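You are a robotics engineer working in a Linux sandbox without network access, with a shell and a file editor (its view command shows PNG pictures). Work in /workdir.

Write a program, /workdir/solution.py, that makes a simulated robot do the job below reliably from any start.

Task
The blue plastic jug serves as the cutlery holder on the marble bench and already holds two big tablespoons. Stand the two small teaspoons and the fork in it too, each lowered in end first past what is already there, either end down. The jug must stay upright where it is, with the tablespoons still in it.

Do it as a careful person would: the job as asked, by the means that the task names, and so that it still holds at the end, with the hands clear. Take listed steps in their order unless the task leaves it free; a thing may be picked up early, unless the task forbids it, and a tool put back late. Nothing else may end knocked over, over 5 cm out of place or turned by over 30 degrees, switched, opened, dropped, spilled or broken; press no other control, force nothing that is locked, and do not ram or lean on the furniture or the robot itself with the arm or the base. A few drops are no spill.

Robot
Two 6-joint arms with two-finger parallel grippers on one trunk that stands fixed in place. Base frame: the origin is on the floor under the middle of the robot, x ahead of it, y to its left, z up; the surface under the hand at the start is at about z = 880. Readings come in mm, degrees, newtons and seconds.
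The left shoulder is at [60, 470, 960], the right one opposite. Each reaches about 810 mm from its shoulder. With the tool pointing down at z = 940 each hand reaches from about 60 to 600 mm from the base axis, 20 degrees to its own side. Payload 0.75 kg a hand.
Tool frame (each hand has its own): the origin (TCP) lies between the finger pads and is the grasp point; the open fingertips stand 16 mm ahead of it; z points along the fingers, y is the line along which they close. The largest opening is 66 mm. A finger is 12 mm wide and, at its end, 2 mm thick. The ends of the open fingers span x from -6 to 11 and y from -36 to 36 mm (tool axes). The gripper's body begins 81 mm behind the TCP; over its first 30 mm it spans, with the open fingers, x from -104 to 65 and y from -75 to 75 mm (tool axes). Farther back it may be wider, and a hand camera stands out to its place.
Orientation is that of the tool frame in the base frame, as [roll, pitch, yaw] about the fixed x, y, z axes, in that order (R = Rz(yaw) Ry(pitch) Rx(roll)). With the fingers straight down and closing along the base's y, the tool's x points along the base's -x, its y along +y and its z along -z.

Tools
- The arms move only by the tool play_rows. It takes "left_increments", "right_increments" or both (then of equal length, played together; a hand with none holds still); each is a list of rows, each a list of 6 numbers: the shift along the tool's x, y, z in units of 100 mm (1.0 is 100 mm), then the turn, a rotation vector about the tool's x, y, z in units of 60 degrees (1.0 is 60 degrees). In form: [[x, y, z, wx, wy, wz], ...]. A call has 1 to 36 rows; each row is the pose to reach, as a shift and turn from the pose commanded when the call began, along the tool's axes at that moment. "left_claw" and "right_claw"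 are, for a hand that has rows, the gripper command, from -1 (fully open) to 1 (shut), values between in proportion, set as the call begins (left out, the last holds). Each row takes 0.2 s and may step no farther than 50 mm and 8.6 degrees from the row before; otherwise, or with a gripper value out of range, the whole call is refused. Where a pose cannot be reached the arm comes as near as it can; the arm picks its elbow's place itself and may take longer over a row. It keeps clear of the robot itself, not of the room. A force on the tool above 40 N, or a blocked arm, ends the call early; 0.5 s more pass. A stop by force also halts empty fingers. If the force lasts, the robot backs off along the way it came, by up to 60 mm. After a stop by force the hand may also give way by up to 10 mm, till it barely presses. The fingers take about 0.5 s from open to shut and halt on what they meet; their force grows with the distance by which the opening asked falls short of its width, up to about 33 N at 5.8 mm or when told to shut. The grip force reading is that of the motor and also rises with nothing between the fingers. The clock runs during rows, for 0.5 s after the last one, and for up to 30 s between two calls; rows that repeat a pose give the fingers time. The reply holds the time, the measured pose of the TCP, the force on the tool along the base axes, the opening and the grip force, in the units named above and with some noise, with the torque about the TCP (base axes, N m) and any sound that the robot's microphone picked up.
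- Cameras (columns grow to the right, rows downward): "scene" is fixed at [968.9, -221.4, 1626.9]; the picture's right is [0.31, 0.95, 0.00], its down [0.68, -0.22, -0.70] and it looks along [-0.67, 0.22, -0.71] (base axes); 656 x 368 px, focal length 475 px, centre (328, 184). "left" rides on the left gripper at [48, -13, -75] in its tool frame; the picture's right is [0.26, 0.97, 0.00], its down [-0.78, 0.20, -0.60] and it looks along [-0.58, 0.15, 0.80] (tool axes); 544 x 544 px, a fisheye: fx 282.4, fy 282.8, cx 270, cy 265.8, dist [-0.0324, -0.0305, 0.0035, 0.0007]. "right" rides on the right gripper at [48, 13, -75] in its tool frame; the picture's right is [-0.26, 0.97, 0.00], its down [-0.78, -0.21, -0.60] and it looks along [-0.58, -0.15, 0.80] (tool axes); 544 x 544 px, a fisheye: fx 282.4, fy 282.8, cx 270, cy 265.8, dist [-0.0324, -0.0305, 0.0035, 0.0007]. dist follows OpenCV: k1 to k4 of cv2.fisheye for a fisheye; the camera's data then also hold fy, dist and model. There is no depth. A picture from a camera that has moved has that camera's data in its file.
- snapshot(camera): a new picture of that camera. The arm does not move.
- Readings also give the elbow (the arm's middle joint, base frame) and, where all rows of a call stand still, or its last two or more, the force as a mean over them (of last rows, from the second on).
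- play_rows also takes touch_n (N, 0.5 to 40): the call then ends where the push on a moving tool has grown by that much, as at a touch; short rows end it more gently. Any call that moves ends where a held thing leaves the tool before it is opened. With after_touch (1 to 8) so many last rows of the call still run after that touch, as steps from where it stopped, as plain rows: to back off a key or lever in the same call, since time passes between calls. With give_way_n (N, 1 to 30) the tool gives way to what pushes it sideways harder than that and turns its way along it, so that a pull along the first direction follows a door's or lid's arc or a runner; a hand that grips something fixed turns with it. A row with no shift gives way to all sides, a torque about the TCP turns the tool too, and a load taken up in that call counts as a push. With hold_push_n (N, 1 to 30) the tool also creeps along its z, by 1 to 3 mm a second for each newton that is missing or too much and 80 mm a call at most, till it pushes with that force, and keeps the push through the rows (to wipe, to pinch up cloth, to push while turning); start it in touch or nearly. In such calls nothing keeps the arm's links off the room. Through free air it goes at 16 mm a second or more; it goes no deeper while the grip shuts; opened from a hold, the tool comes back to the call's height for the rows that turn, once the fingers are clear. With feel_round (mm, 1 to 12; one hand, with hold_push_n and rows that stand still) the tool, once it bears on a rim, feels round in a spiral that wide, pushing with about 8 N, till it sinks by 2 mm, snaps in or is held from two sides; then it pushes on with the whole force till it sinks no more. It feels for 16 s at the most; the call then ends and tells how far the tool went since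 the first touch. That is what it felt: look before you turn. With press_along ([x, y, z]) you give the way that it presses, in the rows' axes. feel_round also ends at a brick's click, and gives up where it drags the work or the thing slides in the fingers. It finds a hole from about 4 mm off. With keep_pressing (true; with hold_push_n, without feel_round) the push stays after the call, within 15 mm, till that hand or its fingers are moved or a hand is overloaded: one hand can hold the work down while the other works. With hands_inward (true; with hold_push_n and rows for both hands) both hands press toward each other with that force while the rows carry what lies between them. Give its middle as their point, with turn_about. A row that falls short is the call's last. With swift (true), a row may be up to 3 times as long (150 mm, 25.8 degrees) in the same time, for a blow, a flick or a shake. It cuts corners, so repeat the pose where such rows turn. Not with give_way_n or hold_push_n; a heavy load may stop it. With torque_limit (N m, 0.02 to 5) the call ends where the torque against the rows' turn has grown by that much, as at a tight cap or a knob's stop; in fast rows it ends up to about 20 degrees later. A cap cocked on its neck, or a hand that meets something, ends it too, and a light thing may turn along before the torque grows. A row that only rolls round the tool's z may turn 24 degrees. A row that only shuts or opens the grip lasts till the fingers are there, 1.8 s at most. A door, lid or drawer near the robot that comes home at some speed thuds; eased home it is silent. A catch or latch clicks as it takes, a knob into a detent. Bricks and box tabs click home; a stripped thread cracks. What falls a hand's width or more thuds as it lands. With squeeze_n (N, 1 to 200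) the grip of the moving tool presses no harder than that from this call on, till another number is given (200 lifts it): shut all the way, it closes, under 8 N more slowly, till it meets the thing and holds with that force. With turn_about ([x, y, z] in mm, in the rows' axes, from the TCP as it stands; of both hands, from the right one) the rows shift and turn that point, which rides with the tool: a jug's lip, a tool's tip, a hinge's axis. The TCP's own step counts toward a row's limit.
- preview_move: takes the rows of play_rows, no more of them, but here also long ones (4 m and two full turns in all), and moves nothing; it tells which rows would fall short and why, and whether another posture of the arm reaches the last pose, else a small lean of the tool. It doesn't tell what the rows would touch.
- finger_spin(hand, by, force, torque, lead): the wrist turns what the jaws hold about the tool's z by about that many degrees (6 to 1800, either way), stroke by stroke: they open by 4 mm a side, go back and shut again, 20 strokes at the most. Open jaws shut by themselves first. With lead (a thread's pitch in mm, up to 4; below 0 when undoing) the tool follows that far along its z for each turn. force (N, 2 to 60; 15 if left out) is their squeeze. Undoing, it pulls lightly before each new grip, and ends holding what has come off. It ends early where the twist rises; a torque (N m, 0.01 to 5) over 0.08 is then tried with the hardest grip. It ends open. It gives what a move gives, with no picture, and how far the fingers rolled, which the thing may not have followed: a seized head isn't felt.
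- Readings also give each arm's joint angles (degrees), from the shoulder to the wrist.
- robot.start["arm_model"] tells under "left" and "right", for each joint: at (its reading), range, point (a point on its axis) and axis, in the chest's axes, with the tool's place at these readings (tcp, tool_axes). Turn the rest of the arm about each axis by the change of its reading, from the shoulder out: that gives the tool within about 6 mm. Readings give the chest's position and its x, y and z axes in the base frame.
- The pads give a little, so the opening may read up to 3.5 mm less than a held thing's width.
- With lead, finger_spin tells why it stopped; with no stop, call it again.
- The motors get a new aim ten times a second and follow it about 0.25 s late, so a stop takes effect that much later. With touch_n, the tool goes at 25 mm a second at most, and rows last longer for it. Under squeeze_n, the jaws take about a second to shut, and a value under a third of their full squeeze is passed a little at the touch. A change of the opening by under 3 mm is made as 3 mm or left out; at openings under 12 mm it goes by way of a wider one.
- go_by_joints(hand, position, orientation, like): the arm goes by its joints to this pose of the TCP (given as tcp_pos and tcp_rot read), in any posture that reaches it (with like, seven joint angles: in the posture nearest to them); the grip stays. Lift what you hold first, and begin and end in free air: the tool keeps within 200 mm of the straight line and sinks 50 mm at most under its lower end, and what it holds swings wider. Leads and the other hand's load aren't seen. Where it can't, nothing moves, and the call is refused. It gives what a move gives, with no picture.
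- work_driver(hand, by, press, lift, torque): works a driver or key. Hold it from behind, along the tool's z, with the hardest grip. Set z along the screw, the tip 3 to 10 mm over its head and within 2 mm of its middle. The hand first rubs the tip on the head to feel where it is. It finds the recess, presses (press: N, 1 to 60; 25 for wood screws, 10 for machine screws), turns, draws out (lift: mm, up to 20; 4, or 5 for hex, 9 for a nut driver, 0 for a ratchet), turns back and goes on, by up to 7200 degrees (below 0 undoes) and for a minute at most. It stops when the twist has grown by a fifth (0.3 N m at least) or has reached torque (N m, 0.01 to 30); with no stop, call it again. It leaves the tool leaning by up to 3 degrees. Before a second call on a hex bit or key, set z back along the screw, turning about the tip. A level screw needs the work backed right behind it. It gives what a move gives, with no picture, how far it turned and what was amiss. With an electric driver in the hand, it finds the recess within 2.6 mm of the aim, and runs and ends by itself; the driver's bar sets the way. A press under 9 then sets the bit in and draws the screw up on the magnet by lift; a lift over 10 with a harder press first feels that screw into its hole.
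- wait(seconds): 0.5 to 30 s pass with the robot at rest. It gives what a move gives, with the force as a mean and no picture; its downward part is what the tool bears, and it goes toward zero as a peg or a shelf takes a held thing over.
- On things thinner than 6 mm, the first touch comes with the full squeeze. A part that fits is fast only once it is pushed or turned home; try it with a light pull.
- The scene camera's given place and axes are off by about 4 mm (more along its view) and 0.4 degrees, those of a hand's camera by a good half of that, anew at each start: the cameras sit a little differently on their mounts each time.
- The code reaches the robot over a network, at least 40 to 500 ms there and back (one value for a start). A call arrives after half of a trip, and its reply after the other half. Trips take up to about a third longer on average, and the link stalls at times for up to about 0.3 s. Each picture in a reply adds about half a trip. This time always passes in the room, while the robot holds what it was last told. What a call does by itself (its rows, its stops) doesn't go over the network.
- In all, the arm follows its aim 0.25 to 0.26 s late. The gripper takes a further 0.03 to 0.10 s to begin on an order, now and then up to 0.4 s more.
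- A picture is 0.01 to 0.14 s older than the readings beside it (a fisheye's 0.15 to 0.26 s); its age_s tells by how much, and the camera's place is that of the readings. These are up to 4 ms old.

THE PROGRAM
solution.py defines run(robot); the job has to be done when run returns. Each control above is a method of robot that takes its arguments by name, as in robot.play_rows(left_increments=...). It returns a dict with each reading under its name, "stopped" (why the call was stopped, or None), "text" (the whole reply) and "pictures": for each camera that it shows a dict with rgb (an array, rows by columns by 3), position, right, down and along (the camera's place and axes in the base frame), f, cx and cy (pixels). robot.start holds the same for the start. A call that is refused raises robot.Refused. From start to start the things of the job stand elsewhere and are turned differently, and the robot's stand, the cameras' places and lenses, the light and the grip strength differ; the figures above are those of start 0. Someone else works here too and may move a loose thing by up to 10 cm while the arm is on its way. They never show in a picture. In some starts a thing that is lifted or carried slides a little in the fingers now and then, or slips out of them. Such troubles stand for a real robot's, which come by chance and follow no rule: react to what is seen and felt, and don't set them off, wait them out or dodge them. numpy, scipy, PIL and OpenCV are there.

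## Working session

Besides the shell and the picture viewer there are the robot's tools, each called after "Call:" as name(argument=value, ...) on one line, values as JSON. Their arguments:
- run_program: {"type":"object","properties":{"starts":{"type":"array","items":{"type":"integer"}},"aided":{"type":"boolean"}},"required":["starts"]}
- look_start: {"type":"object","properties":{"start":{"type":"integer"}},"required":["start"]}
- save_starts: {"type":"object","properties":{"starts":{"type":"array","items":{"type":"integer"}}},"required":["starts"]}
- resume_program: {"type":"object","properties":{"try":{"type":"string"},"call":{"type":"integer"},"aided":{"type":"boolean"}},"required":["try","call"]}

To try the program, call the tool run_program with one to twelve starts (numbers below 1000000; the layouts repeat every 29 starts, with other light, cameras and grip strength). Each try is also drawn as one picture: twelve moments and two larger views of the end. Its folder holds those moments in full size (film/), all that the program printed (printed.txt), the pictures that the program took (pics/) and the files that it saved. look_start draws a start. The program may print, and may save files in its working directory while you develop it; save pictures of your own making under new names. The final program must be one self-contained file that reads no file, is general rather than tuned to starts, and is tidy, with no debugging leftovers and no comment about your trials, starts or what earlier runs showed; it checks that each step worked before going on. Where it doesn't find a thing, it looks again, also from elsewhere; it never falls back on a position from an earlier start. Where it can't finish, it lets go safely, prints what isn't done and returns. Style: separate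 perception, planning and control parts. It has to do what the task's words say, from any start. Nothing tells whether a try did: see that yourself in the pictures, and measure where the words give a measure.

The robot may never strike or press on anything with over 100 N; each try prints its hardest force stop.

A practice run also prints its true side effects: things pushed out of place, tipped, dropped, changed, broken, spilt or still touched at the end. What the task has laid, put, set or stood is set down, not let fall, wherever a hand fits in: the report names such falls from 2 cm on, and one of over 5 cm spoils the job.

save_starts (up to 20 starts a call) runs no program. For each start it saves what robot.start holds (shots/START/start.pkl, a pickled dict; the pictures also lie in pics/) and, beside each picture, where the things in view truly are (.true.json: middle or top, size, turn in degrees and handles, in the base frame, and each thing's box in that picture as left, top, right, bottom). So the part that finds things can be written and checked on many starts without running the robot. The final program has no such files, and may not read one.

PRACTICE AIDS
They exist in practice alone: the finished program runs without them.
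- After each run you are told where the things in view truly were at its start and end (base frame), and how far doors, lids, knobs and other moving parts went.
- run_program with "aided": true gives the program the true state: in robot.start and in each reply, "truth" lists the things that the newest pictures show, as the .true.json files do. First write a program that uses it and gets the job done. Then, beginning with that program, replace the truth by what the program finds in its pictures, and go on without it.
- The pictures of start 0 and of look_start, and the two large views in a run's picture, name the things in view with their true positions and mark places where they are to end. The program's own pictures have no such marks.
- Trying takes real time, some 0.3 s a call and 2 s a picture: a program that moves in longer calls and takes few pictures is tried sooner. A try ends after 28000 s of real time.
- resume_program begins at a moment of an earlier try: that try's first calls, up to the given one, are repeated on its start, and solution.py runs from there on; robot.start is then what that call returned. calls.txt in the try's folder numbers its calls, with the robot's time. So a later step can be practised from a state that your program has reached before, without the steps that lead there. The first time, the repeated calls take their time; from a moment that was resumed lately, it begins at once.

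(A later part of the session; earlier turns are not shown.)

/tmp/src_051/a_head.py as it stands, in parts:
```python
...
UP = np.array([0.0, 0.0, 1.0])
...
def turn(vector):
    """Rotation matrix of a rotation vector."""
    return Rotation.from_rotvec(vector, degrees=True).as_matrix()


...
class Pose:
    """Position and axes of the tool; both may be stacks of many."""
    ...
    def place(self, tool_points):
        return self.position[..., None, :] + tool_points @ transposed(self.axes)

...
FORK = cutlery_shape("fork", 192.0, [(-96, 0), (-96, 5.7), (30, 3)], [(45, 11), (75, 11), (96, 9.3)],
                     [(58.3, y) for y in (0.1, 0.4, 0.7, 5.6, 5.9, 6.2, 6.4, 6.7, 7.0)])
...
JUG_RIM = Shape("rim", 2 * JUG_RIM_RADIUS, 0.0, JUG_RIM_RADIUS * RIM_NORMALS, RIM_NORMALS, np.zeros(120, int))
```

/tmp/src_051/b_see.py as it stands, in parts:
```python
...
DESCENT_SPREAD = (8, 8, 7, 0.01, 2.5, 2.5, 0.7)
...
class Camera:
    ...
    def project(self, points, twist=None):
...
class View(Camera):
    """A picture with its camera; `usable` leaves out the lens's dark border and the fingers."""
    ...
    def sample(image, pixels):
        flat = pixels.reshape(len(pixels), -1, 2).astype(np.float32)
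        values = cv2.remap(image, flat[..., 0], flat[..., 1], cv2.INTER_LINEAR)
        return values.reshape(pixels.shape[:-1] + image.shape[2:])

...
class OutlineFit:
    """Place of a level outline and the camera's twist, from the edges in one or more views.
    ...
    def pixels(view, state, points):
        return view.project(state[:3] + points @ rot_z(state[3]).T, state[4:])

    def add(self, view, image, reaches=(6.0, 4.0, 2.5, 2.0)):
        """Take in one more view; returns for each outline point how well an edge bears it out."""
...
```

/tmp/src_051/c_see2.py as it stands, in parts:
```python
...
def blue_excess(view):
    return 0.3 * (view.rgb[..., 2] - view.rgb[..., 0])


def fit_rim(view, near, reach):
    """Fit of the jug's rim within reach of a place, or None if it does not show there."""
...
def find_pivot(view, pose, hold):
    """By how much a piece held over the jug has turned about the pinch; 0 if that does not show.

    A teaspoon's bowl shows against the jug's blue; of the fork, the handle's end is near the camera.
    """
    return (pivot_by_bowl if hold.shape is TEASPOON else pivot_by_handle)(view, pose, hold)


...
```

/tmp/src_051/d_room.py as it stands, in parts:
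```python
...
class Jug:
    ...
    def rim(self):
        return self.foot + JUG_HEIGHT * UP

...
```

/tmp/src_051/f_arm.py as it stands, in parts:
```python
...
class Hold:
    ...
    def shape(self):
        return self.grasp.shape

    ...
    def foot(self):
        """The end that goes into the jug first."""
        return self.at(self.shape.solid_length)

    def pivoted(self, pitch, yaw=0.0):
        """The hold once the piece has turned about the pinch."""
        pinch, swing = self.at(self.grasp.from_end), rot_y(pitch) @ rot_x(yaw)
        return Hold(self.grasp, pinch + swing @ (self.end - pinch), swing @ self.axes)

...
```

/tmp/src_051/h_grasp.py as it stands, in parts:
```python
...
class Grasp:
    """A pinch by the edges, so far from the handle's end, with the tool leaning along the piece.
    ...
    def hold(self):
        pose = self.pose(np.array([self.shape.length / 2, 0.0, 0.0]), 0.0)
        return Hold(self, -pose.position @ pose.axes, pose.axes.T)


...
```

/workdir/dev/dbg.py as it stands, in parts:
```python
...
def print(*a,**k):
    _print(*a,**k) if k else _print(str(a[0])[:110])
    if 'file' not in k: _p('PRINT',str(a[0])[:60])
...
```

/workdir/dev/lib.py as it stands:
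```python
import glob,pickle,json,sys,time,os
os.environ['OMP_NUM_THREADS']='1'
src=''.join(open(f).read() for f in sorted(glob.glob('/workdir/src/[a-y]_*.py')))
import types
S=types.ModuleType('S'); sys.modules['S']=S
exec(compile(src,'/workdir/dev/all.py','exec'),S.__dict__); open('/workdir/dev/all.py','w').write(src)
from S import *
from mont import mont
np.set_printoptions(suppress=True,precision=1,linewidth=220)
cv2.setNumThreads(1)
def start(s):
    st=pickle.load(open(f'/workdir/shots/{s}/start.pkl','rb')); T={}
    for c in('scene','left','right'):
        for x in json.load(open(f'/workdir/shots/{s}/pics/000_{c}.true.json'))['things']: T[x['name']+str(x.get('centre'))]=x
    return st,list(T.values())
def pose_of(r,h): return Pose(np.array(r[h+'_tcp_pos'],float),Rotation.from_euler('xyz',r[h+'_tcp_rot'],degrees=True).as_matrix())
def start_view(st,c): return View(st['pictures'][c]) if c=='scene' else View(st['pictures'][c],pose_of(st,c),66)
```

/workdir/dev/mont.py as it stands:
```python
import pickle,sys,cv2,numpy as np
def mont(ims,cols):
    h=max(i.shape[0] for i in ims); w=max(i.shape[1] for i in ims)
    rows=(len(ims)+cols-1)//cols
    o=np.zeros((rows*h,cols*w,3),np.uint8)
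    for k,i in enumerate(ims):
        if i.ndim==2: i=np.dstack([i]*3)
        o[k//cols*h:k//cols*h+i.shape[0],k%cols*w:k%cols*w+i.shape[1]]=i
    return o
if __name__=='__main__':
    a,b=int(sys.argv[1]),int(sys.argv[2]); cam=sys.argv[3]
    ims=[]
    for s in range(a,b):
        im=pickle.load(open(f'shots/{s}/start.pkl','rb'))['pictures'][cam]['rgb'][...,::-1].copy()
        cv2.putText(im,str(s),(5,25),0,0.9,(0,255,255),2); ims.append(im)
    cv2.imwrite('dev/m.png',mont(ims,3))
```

View /workdir/runs/052_start209/film.png

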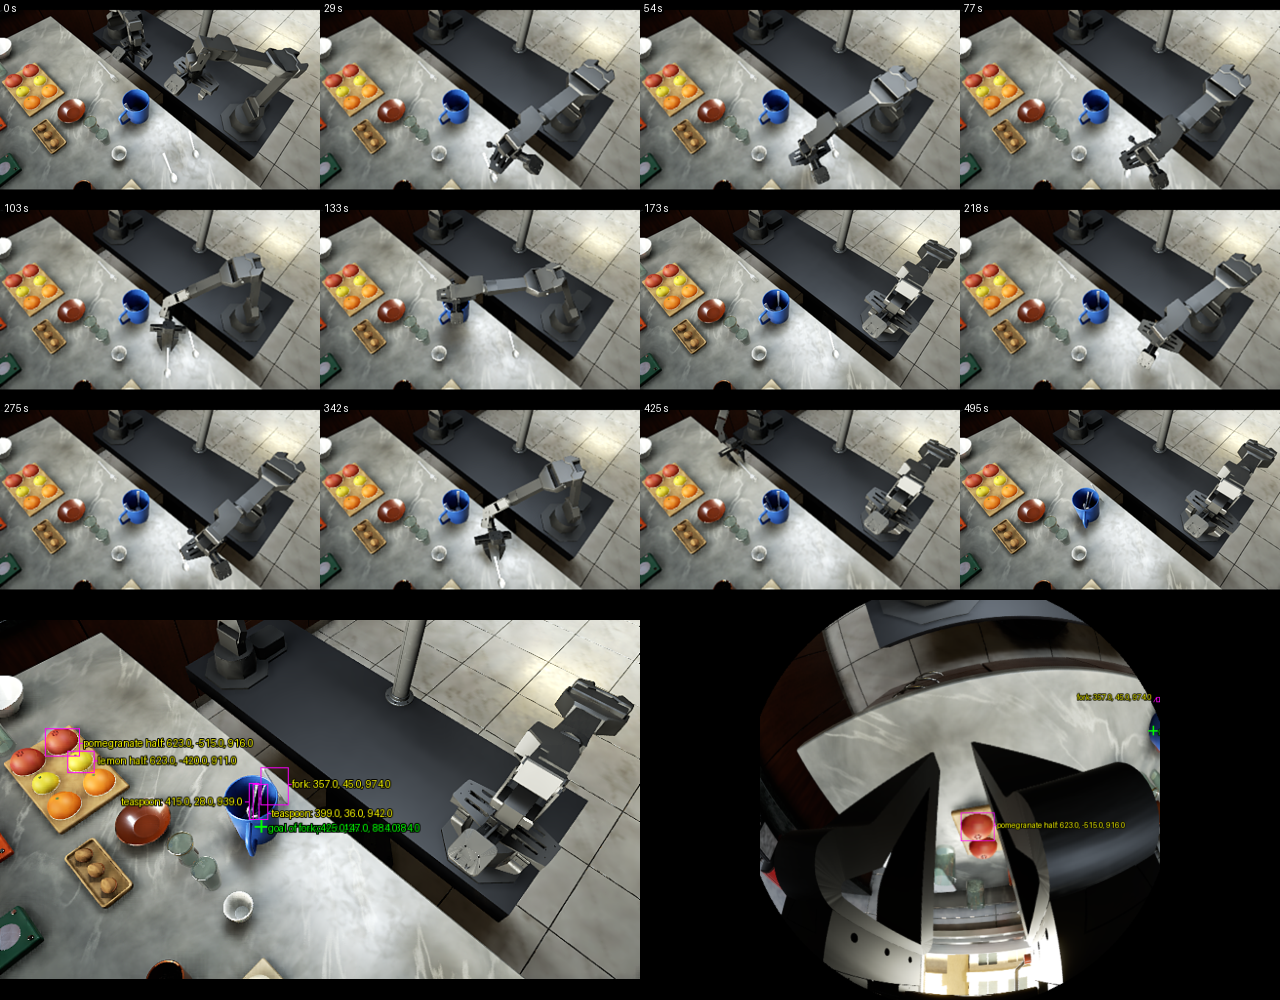

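View /workdir/runs/052_start205/film.png

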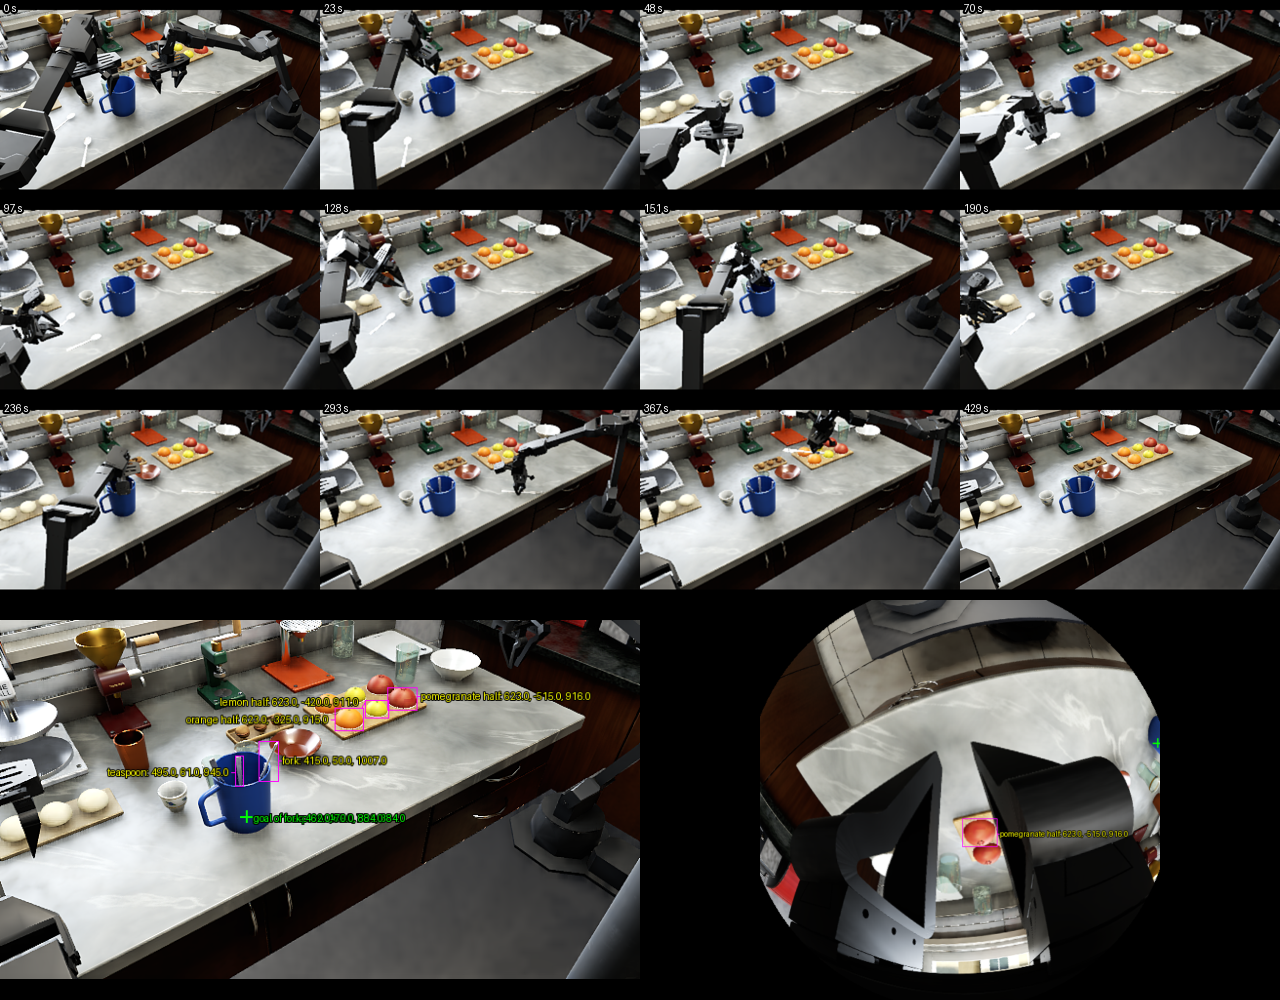

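```bash
cd /workdir/runs; ls 052_start209 052_start209/pics | head -150 | tr '\n' ' '; echo; head -5 052_start209/calls.txt | cut -c1-200; grep -c . 052_start209/calls.txt; ls 052_start205/pics | tr '\n' ' '; cat ../dev/pics.py
```

```text
052_start209: calls.txt film film.png pics printed.txt solution.py  052_start209/pics: 000_left.json 000_left.png 000_right.json 000_right.png 000_scene.json 000_scene.png 008_scene.json 008_scene.png 011_left.json 011_left.png 013_left.json 013_left.png 017_left.json 017_left.png 019_left.json 019_left.png 063_left.json 063_left.png 067_left.json 067_left.png 069_left.json 069_left.png 091_left.json 091_left.png 093_left.json 093_left.png 095_left.json 095_left.png 098_left.json 098_left.png 100_left.json 100_left.png 102_left.json 102_left.png 131_left.json 131_left.png 133_left.json 133_left.png 137_left.json 137_left.png 139_left.json 139_left.png 142_scene.json 142_scene.png 146_left.json 146_left.png 148_left.json 148_left.png 152_left.json 152_left.png 154_left.json 154_left.png 156_scene.json 156_scene.png 159_left.json 159_left.png 162_left.json 162_left.png 165_left.json 165_left.png 167_left.json 167_left.png 204_left.json 204_left.png 208_left.json 208_left.png 210_left.json 210_left.png 247_left.json 247_left.png 251_left.json 251_left.png 253_left.json 253_left.png 272_left.json 272_left.png 274_left.json 274_left.png 276_left.json 276_left.png 279_left.json 279_left.png 281_left.json 281_left.png 283_left.json 283_left.png 309_left.json 309_left.png 313_right.json 313_right.png 316_right.json 316_right.png 318_right.json 318_right.png 337_right.json 337_right.png 339_right.json 339_right.png 340_right.json 340_right.png 343_right.json 343_right.png 345_right.json 345_right.png 347_right.json 347_right.png 372_left.json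 372_left.png 374_scene.json 374_scene.png 
1 1.5 s play_rows
2 2.4 s go_by_joints
3 3.9 s play_rows
4 4.8 s go_by_joints
5 6.8 s play_rows
334
000_left.json 000_left.png 000_right.json 000_right.png 000_scene.json 000_scene.png 009_scene.json 009_scene.png 012_left.json 012_left.png 014_left.json 014_left.png 019_left.json 019_left.png 021_left.json 021_left.png 066_left.json 066_left.png 070_left.json 070_left.png 072_left.json 072_left.png 095_left.json 095_left.png 098_left.json 098_left.png 099_left.json 099_left.png 101_left.json 101_left.png 103_left.json 103_left.png 106_left.json 106_left.png 129_left.json 129_left.png 131_left.json 131_left.png 137_left.json 137_left.png 139_left.json 139_left.png 161_left.json 161_left.png 163_left.json 163_left.png 165_left.json 165_left.png 167_left.json 167_left.png 169_left.json 169_left.png 171_left.json 171_left.png 190_left.json 190_left.png 195_right.json 195_right.png 199_right.json 199_right.png 201_right.json 201_right.png 235_right.json 235_right.png 240_right.json 240_right.png 242_right.json 242_right.png 262_right.json 262_right.png 264_right.json 264_right.png 265_right.json 265_right.png 267_right.json 267_right.png 269_right.json 269_right.png 272_right.json 272_right.png 292_left.json 292_left.png 294_scene.json 294_scene.png import sys,cv2,numpy as np,glob,os
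sys.path.insert(0,'/workdir/dev')
from mont import mont
ims=[]; crop=False
for a in sys.argv[1:]:
    if a=='crop': crop=True; continue
    if a=='full': crop=False; continue
    if '_' in a: name=a; continue
    f=glob.glob(f'/workdir/runs/{name}/pics/{int(a):03d}_*.png')[0]; im=cv2.imread(f)
    if im.shape[1]>544: im=cv2.resize(im,None,fx=400/656,fy=400/656,interpolation=cv2.INTER_AREA)
    elif crop: im=cv2.resize(im[20:320,122:422],(400,400),interpolation=cv2.INTER_CUBIC)
    else: im=cv2.resize(im,(400,400),interpolation=cv2.INTER_AREA)
    cv2.putText(im,f"{name[4:]} {os.path.basename(f)}",(5,18),0,.5,(0,255,255),1); ims.append(im)
cv2.imwrite('/workdir/dev/m.png',mont(ims,min(4,len(ims))))
```

```bash
cd /workdir; python3 dev/pics.py 052_start209 full 337 339 340 343 345 347 372 318 052_start205 262 264 265 267 269 272 292 242; sed -n '290,334p' runs/052_start209/calls.txt | tr '\n' ';'
```

```text
290 425.2 s play_rows;291 426.2 s play_rows;292 427.2 s play_rows;293 428.2 s play_rows;294 429.1 s play_rows;295 430.1 s play_rows;296 432.1 s play_rows;297 434.1 s play_rows;298 440.2 s play_rows;299 440.3 s snapshot;300 445.6 s play_rows;301 445.7 s snapshot;302 446.0 s snapshot;303 448.0 s play_rows;304 448.1 s snapshot;305 450.0 s play_rows;306 450.1 s snapshot;307 452.0 s play_rows;308 452.1 s snapshot;309 453.8 s play_rows;310 454.9 s play_rows;311 455.9 s play_rows;312 456.9 s play_rows;313 457.8 s play_rows;314 458.8 s play_rows;315 459.8 s play_rows;316 460.8 s play_rows;317 461.8 s play_rows;318 462.8 s play_rows;319 463.8 s play_rows;320 464.8 s play_rows;321 465.7 s play_rows;322 466.7 s play_rows;323 467.7 s play_rows;324 468.7 s play_rows;325 469.7 s play_rows;326 471.5 s play_rows;327 473.1 s play_rows;328 476.1 s play_rows;329 481.8 s play_rows;330 486.0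 s play_rows;331 490.2 s play_rows;332 490.2 s snapshot;333 494.9 s play_rows;334 495.0 s snapshot;
```

View /workdir/dev/m.png

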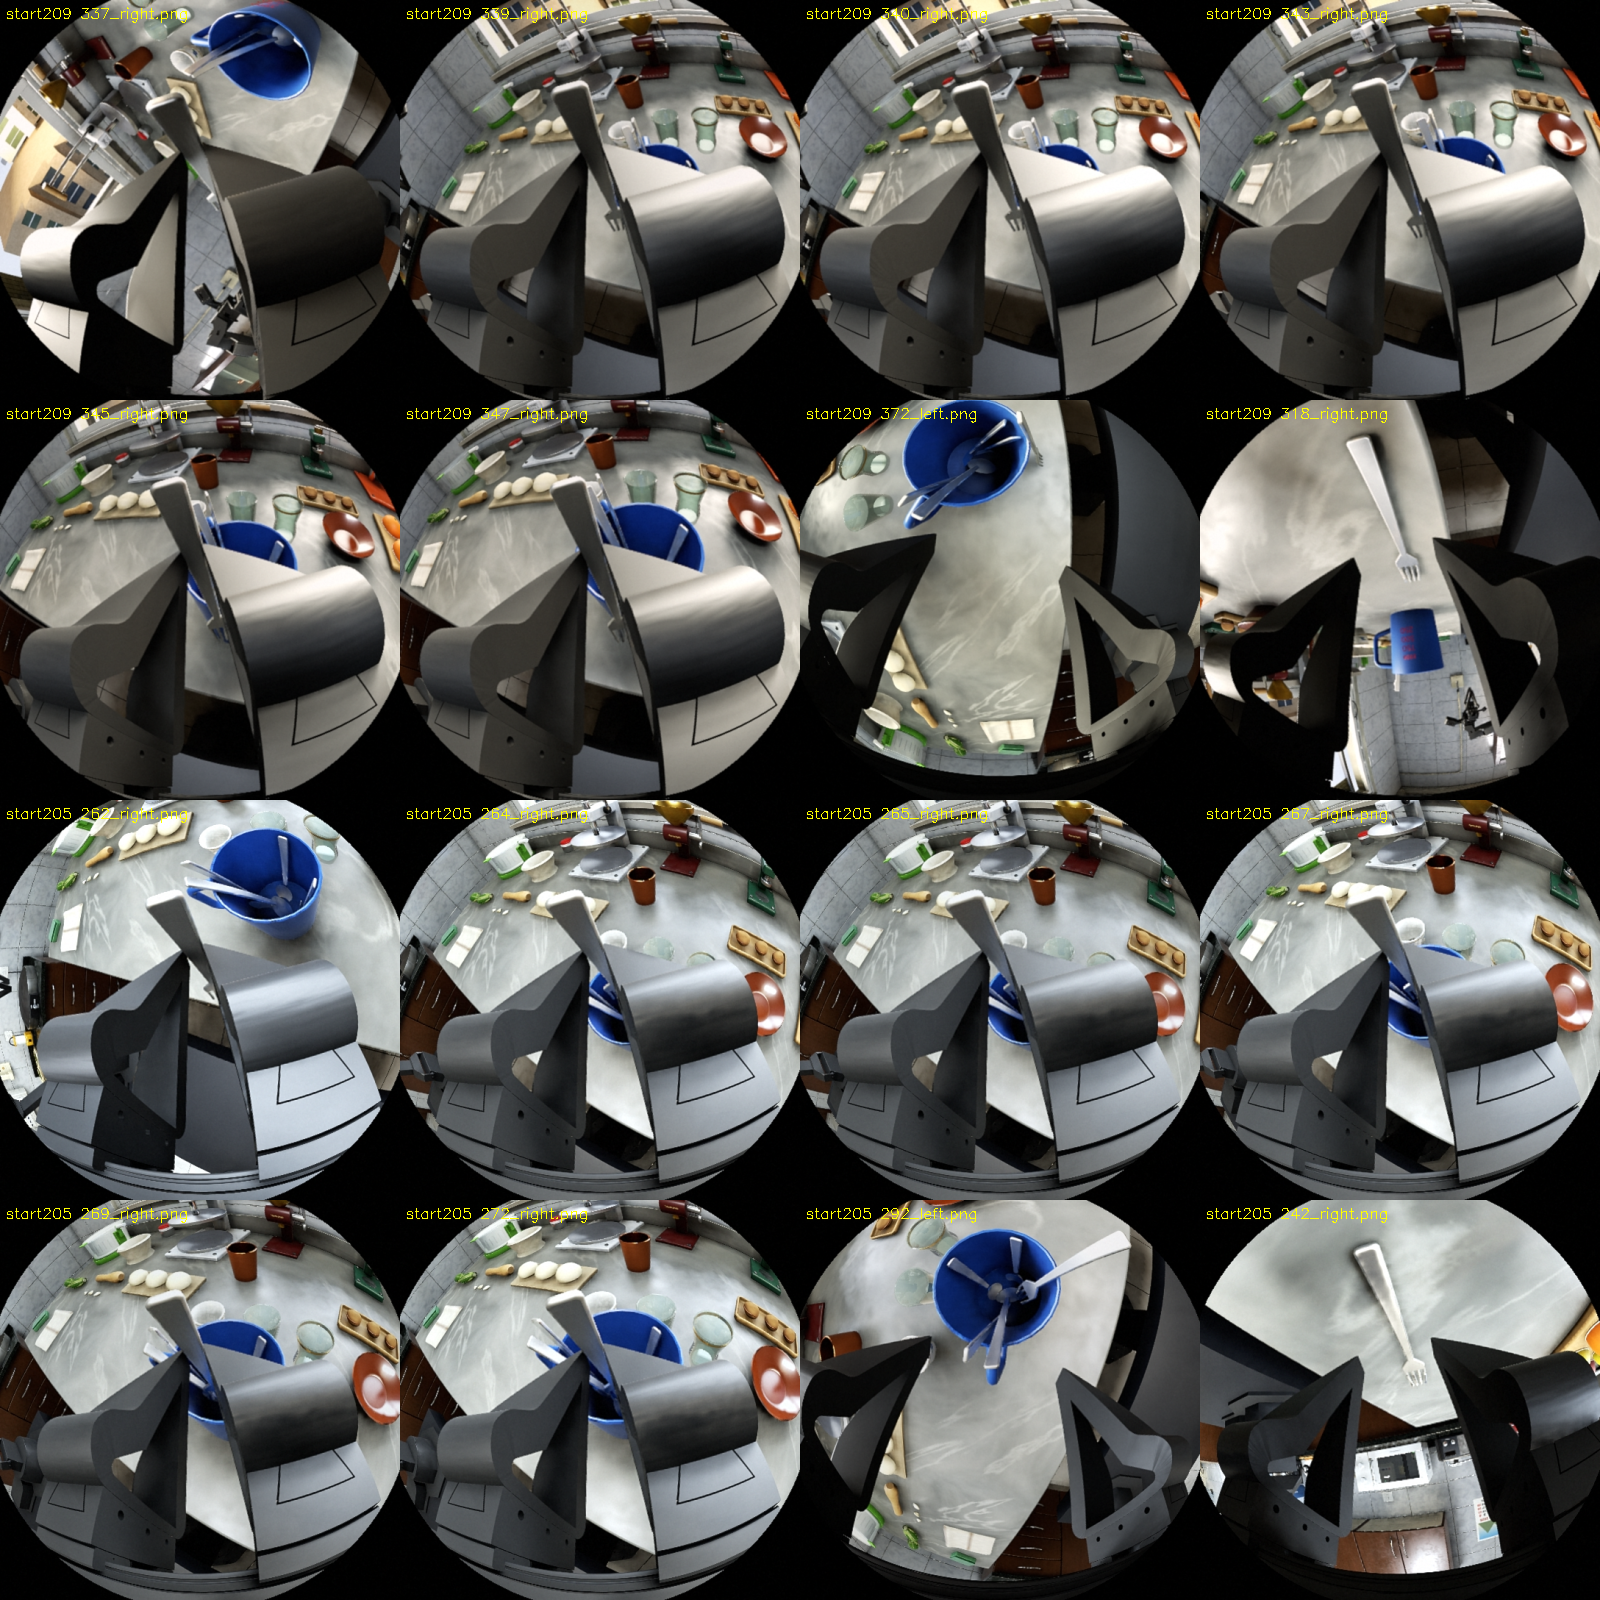

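Call:
save_starts(starts=[203,205,209])

```text
shots/203: start.pkl, pics/000_scene.true.json, pics/000_right.true.json, pics/000_left.true.json
shots/205: start.pkl, pics/000_scene.true.json, pics/000_right.true.json, pics/000_left.true.json
shots/209: start.pkl, pics/000_scene.true.json, pics/000_right.true.json, pics/000_left.true.json
```

```bash
cd /workdir; cat runs/052_start209/pics/339_right.json; echo; cat dev/t_tail3.py | head -60; cat dev/t_piv.py | head -40
```

```text
{"position": [283.6, -6.2, 1206.5], "right": [0.2428, -0.8871, -0.3925], "down": [-0.8672, -0.0171, -0.4977], "along": [0.4348, 0.4612, -0.7735], "f": 282.4, "cx": 270.0, "cy": 265.8, "fy": 282.8, "dist": [-0.0324, -0.0305, 0.0035, 0.0007], "model": "fisheye", "age_s": 0.25}
from t_tail import *
print([(tr[0],find_pivot(v,P,h)) for n,v,P,h,tr in cases()])
from lib import *
a=np.linspace(0,2*np.pi,20,endpoint=False)
RZ=float(os.environ.get('RZ',2.5))
BOWL=np.concatenate([np.c_[105+19.5*k*np.cos(a),14*k*np.sin(a),np.full(20,RZ-6*(1-k*k))] for k in (1,.75,.4)])
def turned(h,d,y):
    p=h.at(h.grasp.from_end); R=rot_y(d)@rot_x(y)
    return Hold(h.grasp,p+R@(h.end-p),R@h.axes)
def sil(v,P,h):
    px=v.project(P.place(h.end+BOWL@h.axes.T)); return cv2.convexHull(np.round(px*8).astype(np.int32))
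def search(v,P,h):
    red=v.rgb[...,0]; best=[]
    for d in np.arange(-8,17,1.):
        for y in np.arange(-5,5.1,1.):
            m=np.zeros(red.shape,np.uint8); hull=sil(v,P,turned(h,d,y))
            cv2.polylines(m,[hull],True,1,6,shift=3); cv2.fillConvexPoly(m,hull,2,shift=3); m*=v.usable
            i,o=red[m==2],red[m==1]
            if len(i)>25 and len(o)>25: best.append(((i.mean()-o.mean())*min(1,(len(i)/90)**.5),d,y))
    return sorted(best)[::-1]
ims=[]
for r in sys.argv[1:]:
    L=pickle.load(open(f'/workdir/runs/{r}/log.pkl','rb'))
    for i,l in enumerate(L):
        if 'grasp' in l and l['grasp'][0]=='teaspoon' and L[i-1]['tag'] in('lower_into_jug','stand_in_jug') and L[i-2].get('tag')=='check' and L[i-3]['tag']=='take':
            n,fe,le,sp,ro=l['grasp']; h=Grasp(TEASPOON,fe,le,sp,ro).hold(); P=Pose(*l['pose']); v=View(l['pic'],P,l['width'])
            t=time.time(); B=search(v,P,h); s,d,y=B[0]; other=max([b[0] for b in B if abs(b[1]-d)>3])
            im=l['pic']['rgb'][...,::-1].copy(); im[v.usable==0]//=2; k=4
            im=cv2.resize((255*(im[195:290,225:290]/255.)**.75).astype(np.uint8),None,fx=k,fy=k,interpolation=cv2.INTER_CUBIC)
            for hh,c in((h,(0,0,255)),(turned(h,d,y),(0,255,0))): cv2.polylines(im,[((sil(v,P,hh)/8-[225,195]+.5)*k).astype(np.int32)],True,c,1)
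            cv2.putText(im,f"{r[2:]} #{i} d{d:.0f} y{y:.0f} {s:.0f}/{other:.0f}",(2,14),0,.45,(0,255,255),1); ims.append(im)
print(time.time()-t)
cv2.imwrite('m.png',mont(ims,6))
```

```bash
cd /workdir/dev; cat > plib.py <<'E'
from lib import *
def pic(run,idx):
    f=glob.glob(f'/workdir/runs/{run}/pics/{idx:03d}_*.png')[0]; d=json.load(open(f[:-3]+'json')); d['rgb']=cv2.imread(f)[...,::-1].copy()
    hand=f.split('_')[-1][:-4]; st,_=start(int(run.split('start')[1])); P0=pose_of(st,hand); c0=st['pictures'][hand]
    A=lambda c:np.array([c['right'],c['down'],c['along']],float).T
    axes=A(d)@A(c0).T@P0.axes; u,_,vt=np.linalg.svd(axes); axes=u@vt
    return d,Pose(np.array(d['position'])-axes@((np.array(c0['position'])-P0.position)@P0.axes),axes),hand
def supports(view,pose,hold):
    down,right=np.gradient(cv2.GaussianBlur(view.grey,(0,0),1.2))
    edges=(right+1j*down)**2/(right**2+down**2+4.0)*view.usable
    edges=cv2.GaussianBlur(np.dstack([edges.real,edges.imag]).astype(np.float32),(0,0),2.5)
    points=hold.shape.points+[hold.shape.length/2,0.0,-1.5]; near=points[:,0]<hold.grasp.from_end-18
    sl=np.arange(-12,29,1.5); points=points[near]-np.outer(sl,[1,0,0])[:,None]
    outl=points,points+0.1*np.cross(UP,hold.shape.normals[near]); R=[]
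    for p,y in product(range(-14,33),range(-9,10)):
        t=hold.pivoted(p,y); at,ah=(view.project(t.place(pose,o)) for o in outl); al=np.angle((ah-at)@[1,1j])
        s=-(view.sample(edges,at)@[1,1j]*np.exp(-2j*al)).real.mean(axis=1); R.append((s.max(),p,y,sl[s.argmax()]))
    return sorted(R,reverse=True)
E
cat > t_f1.py <<'E'
from plib import *
ims=[]
for run,g,idx in (('052_start209',318,339),('052_start205',242,264)):
    d,P,h=pic(run,g); lean=np.degrees(np.arccos(-P.axes[2,2])); print(run,'lean',lean)
    lean=min((48.,43.,37.),key=lambda l:abs(l-lean)); hold=Grasp(FORK,42.,lean).hold()
    for k in (idx,idx+1):
        d,P,h=pic(run,k); print(k,P.position,'piece dir',P.axes@hold.axes[:,0],'foot',P.place(hold.foot[None])[0])
    d,P,h=pic(run,idx); v=View(d,P,8.8); R=supports(v,P,hold); print('find',find_pivot(v,P,hold)); print([tuple(round(float(x),2) for x in r) for r in R[:12]])
    print('by pitch',{p:round(float(max(r[0] for r in R if r[1]==p)),2) for p in range(-14,33,2)})
    k=3; im=cv2.resize(d['rgb'][80:380,160:360,::-1],None,fx=k,fy=k,interpolation=cv2.INTER_CUBIC)
    pts=FORK.points+[96,0,-1.5]
    for (p,y,s),c in (((0,0,0),(0,0,255)),(R[0][1:],(0,255,0))):
        for q in v.project(hold.pivoted(p,y).place(P,pts-[s,0,0])): cv2.circle(im,tuple(((q-[160,80]+.5)*k).astype(int)),1,c,-1)
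    ims.append(im)
cv2.imwrite('m.png',mont(ims,2))
E
python3 t_f1.py
```

```text
052_start209 lean 38.87181369981836
339 [ 327.3   35.3 1141.1] piece dir [ 0.2  0.3 -0.9] foot [ 376.7   77.6 1004.1]
340 [ 327.3   35.2 1141.1] piece dir [ 0.2  0.3 -0.9] foot [ 376.7   77.5 1004.1]
find 0
[(0.76, -4.0, 2.0, -4.5), (0.76, -7.0, 1.0, -6.0), (0.76, -4.0, 3.0, -4.5), (0.76, -8.0, 1.0, -6.0), (0.75, -7.0, 2.0, -6.0), (0.75, -11.0, 0.0, -7.5), (0.75, -5.0, 2.0, -4.5), (0.75, -1.0, 3.0, -3.0), (0.75, -1.0, 4.0, -3.0), (0.75, -8.0, 0.0, -6.0), (0.75, -12.0, 0.0, -7.5), (0.75, -12.0, -1.0, -7.5)]
by pitch {-14: 0.71, -12: 0.75, -10: 0.73, -8: 0.76, -6: 0.73, -4: 0.76, -2: 0.74, 0: 0.71, 2: 0.71, 4: 0.69, 6: 0.65, 8: 0.57, 10: 0.51, 12: 0.44, 14: 0.39, 16: 0.36, 18: 0.41, 20: 0.42, 22: 0.37, 24: 0.47, 26: 0.55, 28: 0.45, 30: 0.1, 32: 0.04}
052_start205 lean 40.535892813671026
264 [ 427.2   29.7 1169.2] piece dir [ 0.2  0.1 -1. ] foot [ 464.5   59.  1023.1]
265 [ 427.1   29.7 1169.3] piece dir [ 0.2  0.1 -1. ] foot [ 464.4   59.  1023.2]
find 0
[(0.77, -1.0, -3.0, -3.0), (0.77, 0.0, -2.0, -1.5), (0.77, 2.0, -1.0, 0.0), (0.76, -3.0, -4.0, -4.5), (0.76, -2.0, -3.0, -3.0), (0.76, -4.0, -4.0, -4.5), (0.76, -4.0, -5.0, -4.5), (0.76, -2.0, -4.0, -3.0), (0.75, 0.0, -3.0, -1.5), (0.75, -1.0, -2.0, -3.0), (0.75, -6.0, -6.0, -6.0), (0.75, -6.0, -5.0, -6.0)]
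by pitch {-14: 0.64, -12: 0.7, -10: 0.68, -8: 0.73, -6: 0.75, -4: 0.76, -2: 0.76, 0: 0.77, 2: 0.77, 4: 0.72, 6: 0.67, 8: 0.6, 10: 0.58, 12: 0.56, 14: 0.54, 16: 0.44, 18: 0.39, 20: 0.17, 22: 0.01, 24: -0.01, 26: 0.06, 28: 0.06, 30: 0.05, 32: 0.05}
```

View /workdir/dev/m.png

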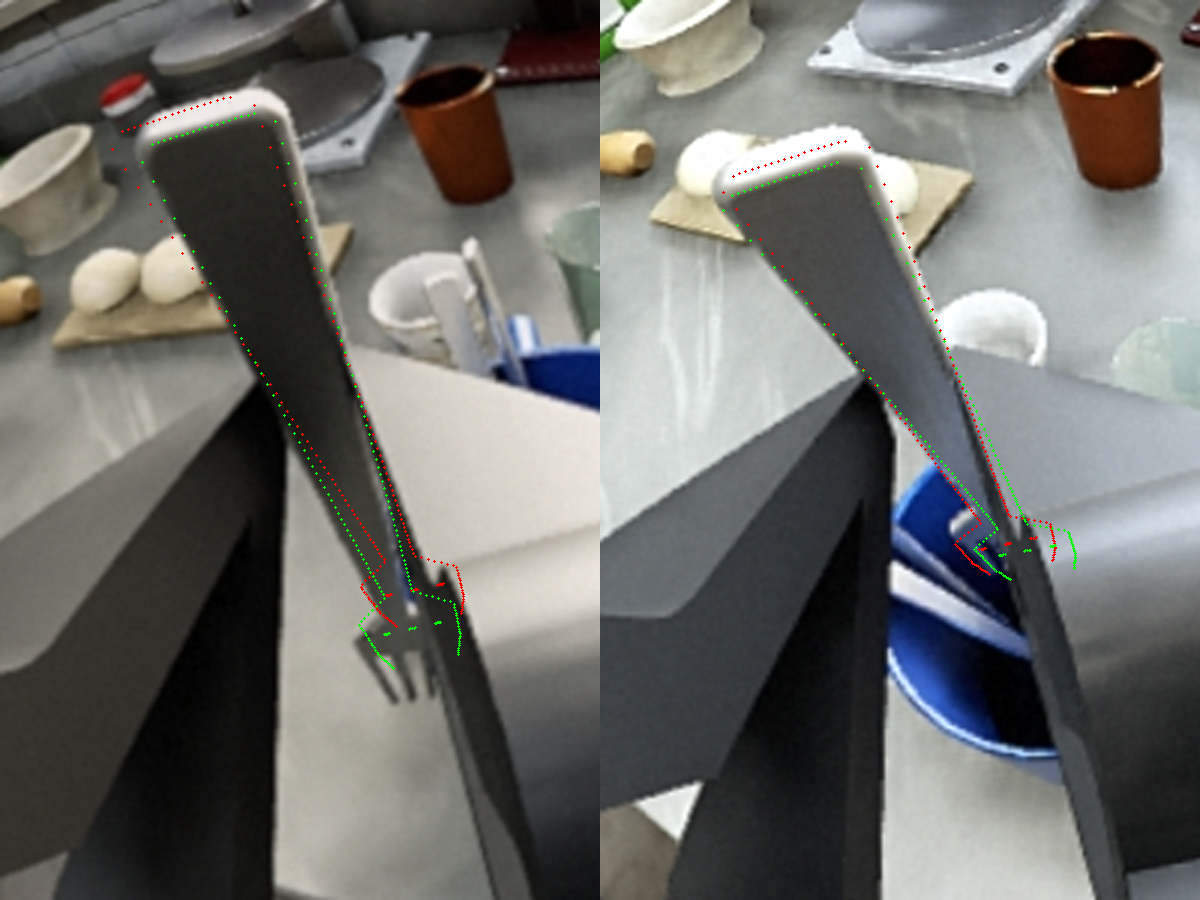

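```bash
cd /workdir/dev; cat > t_f2.py <<'E'
from plib import *
ims=[]
for run,prev,sight,desc,J in (('052_start209',309,337,(340,343,345,347),(400,86)),('052_start205',190,262,(265,267,269,272),(462,70))):
    d,P,h=pic(run,prev); r0=fit_rim(View(d,P,66),np.r_[J,1010.],120); print(run,'look',r0.centre)
    exp=np.r_[r0.centre[:2],1010.]; d,P,h=pic(run,sight); v=View(d,P,8.8); rim=fit_rim(v,exp,30) or fit_rim(v,exp,130); print(' sight',rim.centre,rim.twist,'cam',v.position-exp)
    def draw(d,v,f):
        im=d['rgb'][...,::-1].copy()
        for q in f.pixels(v,f.state,JUG_RIM.points): cv2.circle(im,tuple(np.round(q).astype(int)),1,(0,255,0),-1)
        ims.append(cv2.resize(im[0:400,100:500],None,fx=.8,fy=.8))
    draw(d,v,rim); fit=OutlineFit(rim.piece,DESCENT_SPREAD)
    for k in desc:
        d,P,h=pic(run,k); v=View(d,P,8.8); s=fit.add(v,blue_excess(v),(24.,12.,6.,3.,2.)); draw(d,v,fit)
        print(' ',k,fit.centre,fit.twist,f'{np.nansum(s):.0f}/{np.isfinite(s).sum()}',[Pose(P.position,turn(fit.twist)@P.axes).place(Grasp(FORK,42.,l).hold().foot[None])[0] for l in (37.,43.,48.)])
cv2.imwrite('m.png',mont(ims,5))
E
python3 t_f2.py
```

```text
052_start209 look [ 403.4   84.1 1008.8]
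 sight [402.   67.1 998.5] [-0.5 -0.1 -0. ] cam [ -76.2 -127.5  173.4]
  340 [405.4  64.8 998.5] [0.5 0.8 0. ] 0/36 [array([ 374.7,   78.9, 1003.9]), array([ 389. ,   83.2, 1008.9]), array([ 400.5,   86.5, 1014.2])]
  343 [ 410.4   52.7 1003.6] [2.9 2.7 0.1] 19/52 [array([375. ,  85.6, 985.1]), array([389.5,  90.2, 989.1]), array([401.3,  93.6, 993.5])]
  345 [ 419.4   36.2 1034.9] [-0.5 -5.9  0.3] 13/53 [array([408.9,  49.9, 960.2]), array([422.8,  55.2, 965.3]), array([433.9,  59.6, 970.6])]
  347 [ 428.7   37.3 1029.2] [ 0.3 -6.2  0.2] 29/66 [array([405.8,  54. , 939.6]), array([420.2,  59.2, 943.2]), array([431.9,  63.5, 947.4])]
052_start205 look [ 466.    67.9 1011.8]
 sight [ 472.7   62.9 1005.5] [ 1.3  0.  -0. ] cam [-91.8 -53.8 173.9]
  265 [ 473.7   60.9 1003. ] [ 1.3 -0.2  0. ] 12/21 [array([ 453. ,   52.4, 1021.7]), array([ 464.9,   62.3, 1024.1]), array([ 474.7,   70.4, 1027.3])]
  267 [ 468.5   62.2 1003.9] [ 2.   1.6 -0. ] 8/17 [array([446.2,  56. , 984.7]), array([458.2,  66. , 986.7]), array([468. ,  74.2, 989.6])]
  269 [ 473.2   66.1 1010.3] [ 3.9 -0.2 -0. ] 32/54 [array([447.4,  60.2, 948.5]), array([459.2,  70.2, 951.4]), array([468.8,  78.3, 955. ])]
  272 [ 472.5   66.6 1009.7] [ 4.   0.1 -0. ] 33/67 [array([450.7,  55.2, 930.7]), array([462.6,  65.1, 932.8]), array([472.4,  73.3, 935.9])]
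```

View /workdir/dev/m.png

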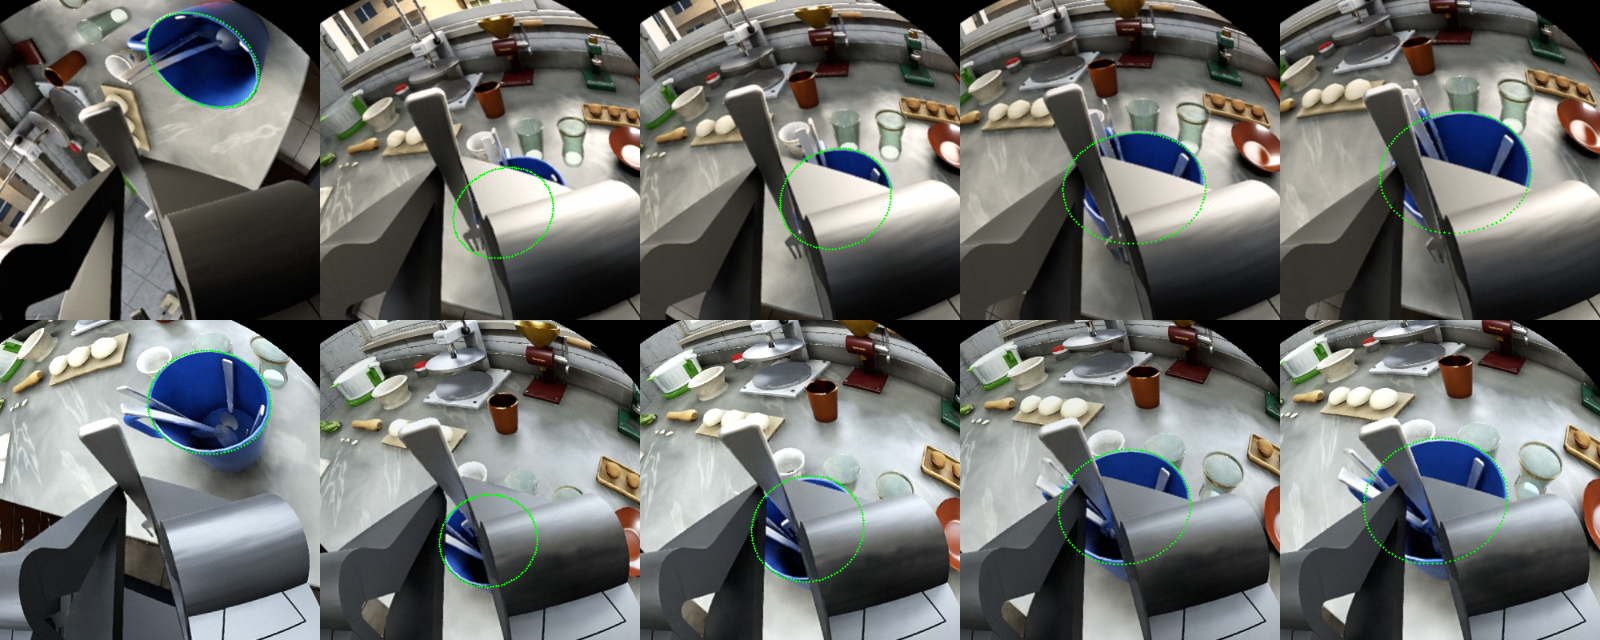

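```bash
cd /workdir; tail -32 runs/052_start205/calls.txt | tr '\n' ';'; cp solution.py /tmp/solution_051.py; cat > solution.py <<'E'
def run(robot):
    r = robot.start
    print({k: r[k] for k in ("time_s", "right_tcp_pos", "right_tcp_rot", "right_ft_force", "right_gripper_width") if k in r})
    for cam in ("right", "scene"):
        for t in robot.snapshot(camera=cam)["truth"]:
            if t["name"] in ("fork", "jug", "teaspoon", "tablespoon"):
                print(cam, {k: v for k, v in t.items() if k != "size"})
E
```

```text
223 376.2 s play_rows;224 376.4 s snapshot;225 380.1 s play_rows;226 380.2 s snapshot;227 380.6 s snapshot;228 383.0 s play_rows;229 383.2 s snapshot;230 385.2 s play_rows;231 385.4 s snapshot;232 387.2 s play_rows;233 387.4 s snapshot;234 389.1 s play_rows;235 390.2 s play_rows;236 391.3 s play_rows;237 392.3 s play_rows;238 393.4 s play_rows;239 394.5 s play_rows;240 395.6 s play_rows;241 397.3 s play_rows;242 398.3 s play_rows;243 399.4 s play_rows;244 400.5 s play_rows;245 401.6 s play_rows;246 402.7 s play_rows;247 404.5 s play_rows;248 407.7 s play_rows;249 413.4 s play_rows;250 418.7 s play_rows;251 423.6 s play_rows;252 423.7 s snapshot;253 428.8 s play_rows;254 428.9 s snapshot;
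```

Call:
resume_program(try="052_start209", call=300, aided=true)

```text
start 209: the program ran to its end; ended at 446 s after 2 calls; force stops 0; side effects: fork is still touched; picture: runs/054_start209/film.png
truly, at the start (base frame, mm): teaspoon middle [337.0, 367.0, 883.0], turned -37.0 degrees; teaspoon middle [482.0, 356.0, 883.0], turned -26.0 degrees; fork middle [332.0, -235.0, 884.0], turned -7.0 degrees; measuring jug middle [425.0, 86.0, 945.0], turned 1.0 degrees; tablespoon middle [427.0, 99.0, 964.0], turned -77.0 degrees; tablespoon middle [441.0, 90.0, 971.0], turned -8.0 degrees; tea glass middle [591.0, 0.0, 924.0], turned 90.0 degrees; arak glass middle [591.0, 80.0, 921.0], turned 90.0 degrees; clay dish middle [611.0, -138.0, 899.0], turned 90.0 degrees; coffee cup middle [591.0, 180.0, 906.0], turned 90.0 degrees
truly, at the end (base frame, mm): teaspoon middle [429.0, 38.0, 945.0], turned 34.0 degrees; teaspoon middle [387.0, 41.0, 945.0], turned -21.0 degrees; fork middle [332.0, 70.0, 1089.0], turned 114.0 degrees; measuring jug middle [431.0, 76.0, 945.0], turned 18.0 degrees; tablespoon middle [430.0, 88.0, 964.0], turned -59.0 degrees; tablespoon middle [446.0, 84.0, 971.0], turned 9.0 degrees; arak glass middle [591.0, 80.0, 921.0], turned 90.0 degrees; tea glass middle [591.0, 0.0, 924.0], turned 90.0 degrees; coffee cup middle [591.0, 180.0, 906.0], turned 90.0 degrees; clay dish middle [611.0, -138.0, 899.0], turned 90.0 degrees
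truly, parts that move: left bowl cupboard door turns from 0 (shut) to 100 (open) degrees: 0 at the start, 0 to 0 on the way, 0 at the end
{'time_s': 445.6, 'right_tcp_pos': [325.8, 35.0, 1139.9], 'right_tcp_rot': [-153.9, -68.8, -4.2], 'right_ft_force': [3.1, 20.8, 3.1], 'right_gripper_width': 9.0}
right {'name': 'teaspoon', 'centre': [429.0, 38.0, 945.0], 'yaw': 34.0, 'tilt': 78, 'foot_top_z': [884.0, 1007.0]}
right {'name': 'teaspoon', 'centre': [387.0, 41.0, 945.0], 'yaw': -21.0, 'tilt': 76, 'foot_top_z': [883.0, 1007.0]}
right {'name': 'fork', 'centre': [332.0, 70.0, 1089.0], 'yaw': 114.0, 'tilt': 104, 'foot_top_z': [994.0, 1183.0]}
right {'name': 'tablespoon', 'centre': [430.0, 88.0, 964.0], 'yaw': -59.0, 'tilt': 117, 'foot_top_z': [884.0, 1045.0]}
right {'name': 'tablespoon', 'centre': [446.0, 84.0, 971.0], 'yaw': 9.0, 'tilt': 94, 'foot_top_z': [880.0, 1061.0]}
scene {'name': 'teaspoon', 'centre': [429.0, 38.0, 945.0], 'yaw': 34.0, 'tilt': 78, 'foot_top_z': [884.0, 1007.0]}
scene {'name': 'teaspoon', 'centre': [387.0, 41.0, 945.0], 'yaw': -21.0, 'tilt': 76, 'foot_top_z': [883.0, 1007.0]}
scene {'name': 'fork', 'centre': [332.0, 70.0, 1089.0], 'yaw': 114.0, 'tilt': 104, 'foot_top_z': [994.0, 1183.0]}
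scene {'name': 'tablespoon', 'centre': [430.0, 88.0, 964.0], 'yaw': -59.0, 'tilt': 117, 'foot_top_z': [884.0, 1045.0]}
scene {'name': 'tablespoon', 'centre': [446.0, 84.0, 971.0], 'yaw': 9.0, 'tilt': 94, 'foot_top_z': [880.0, 1061.0]}
```

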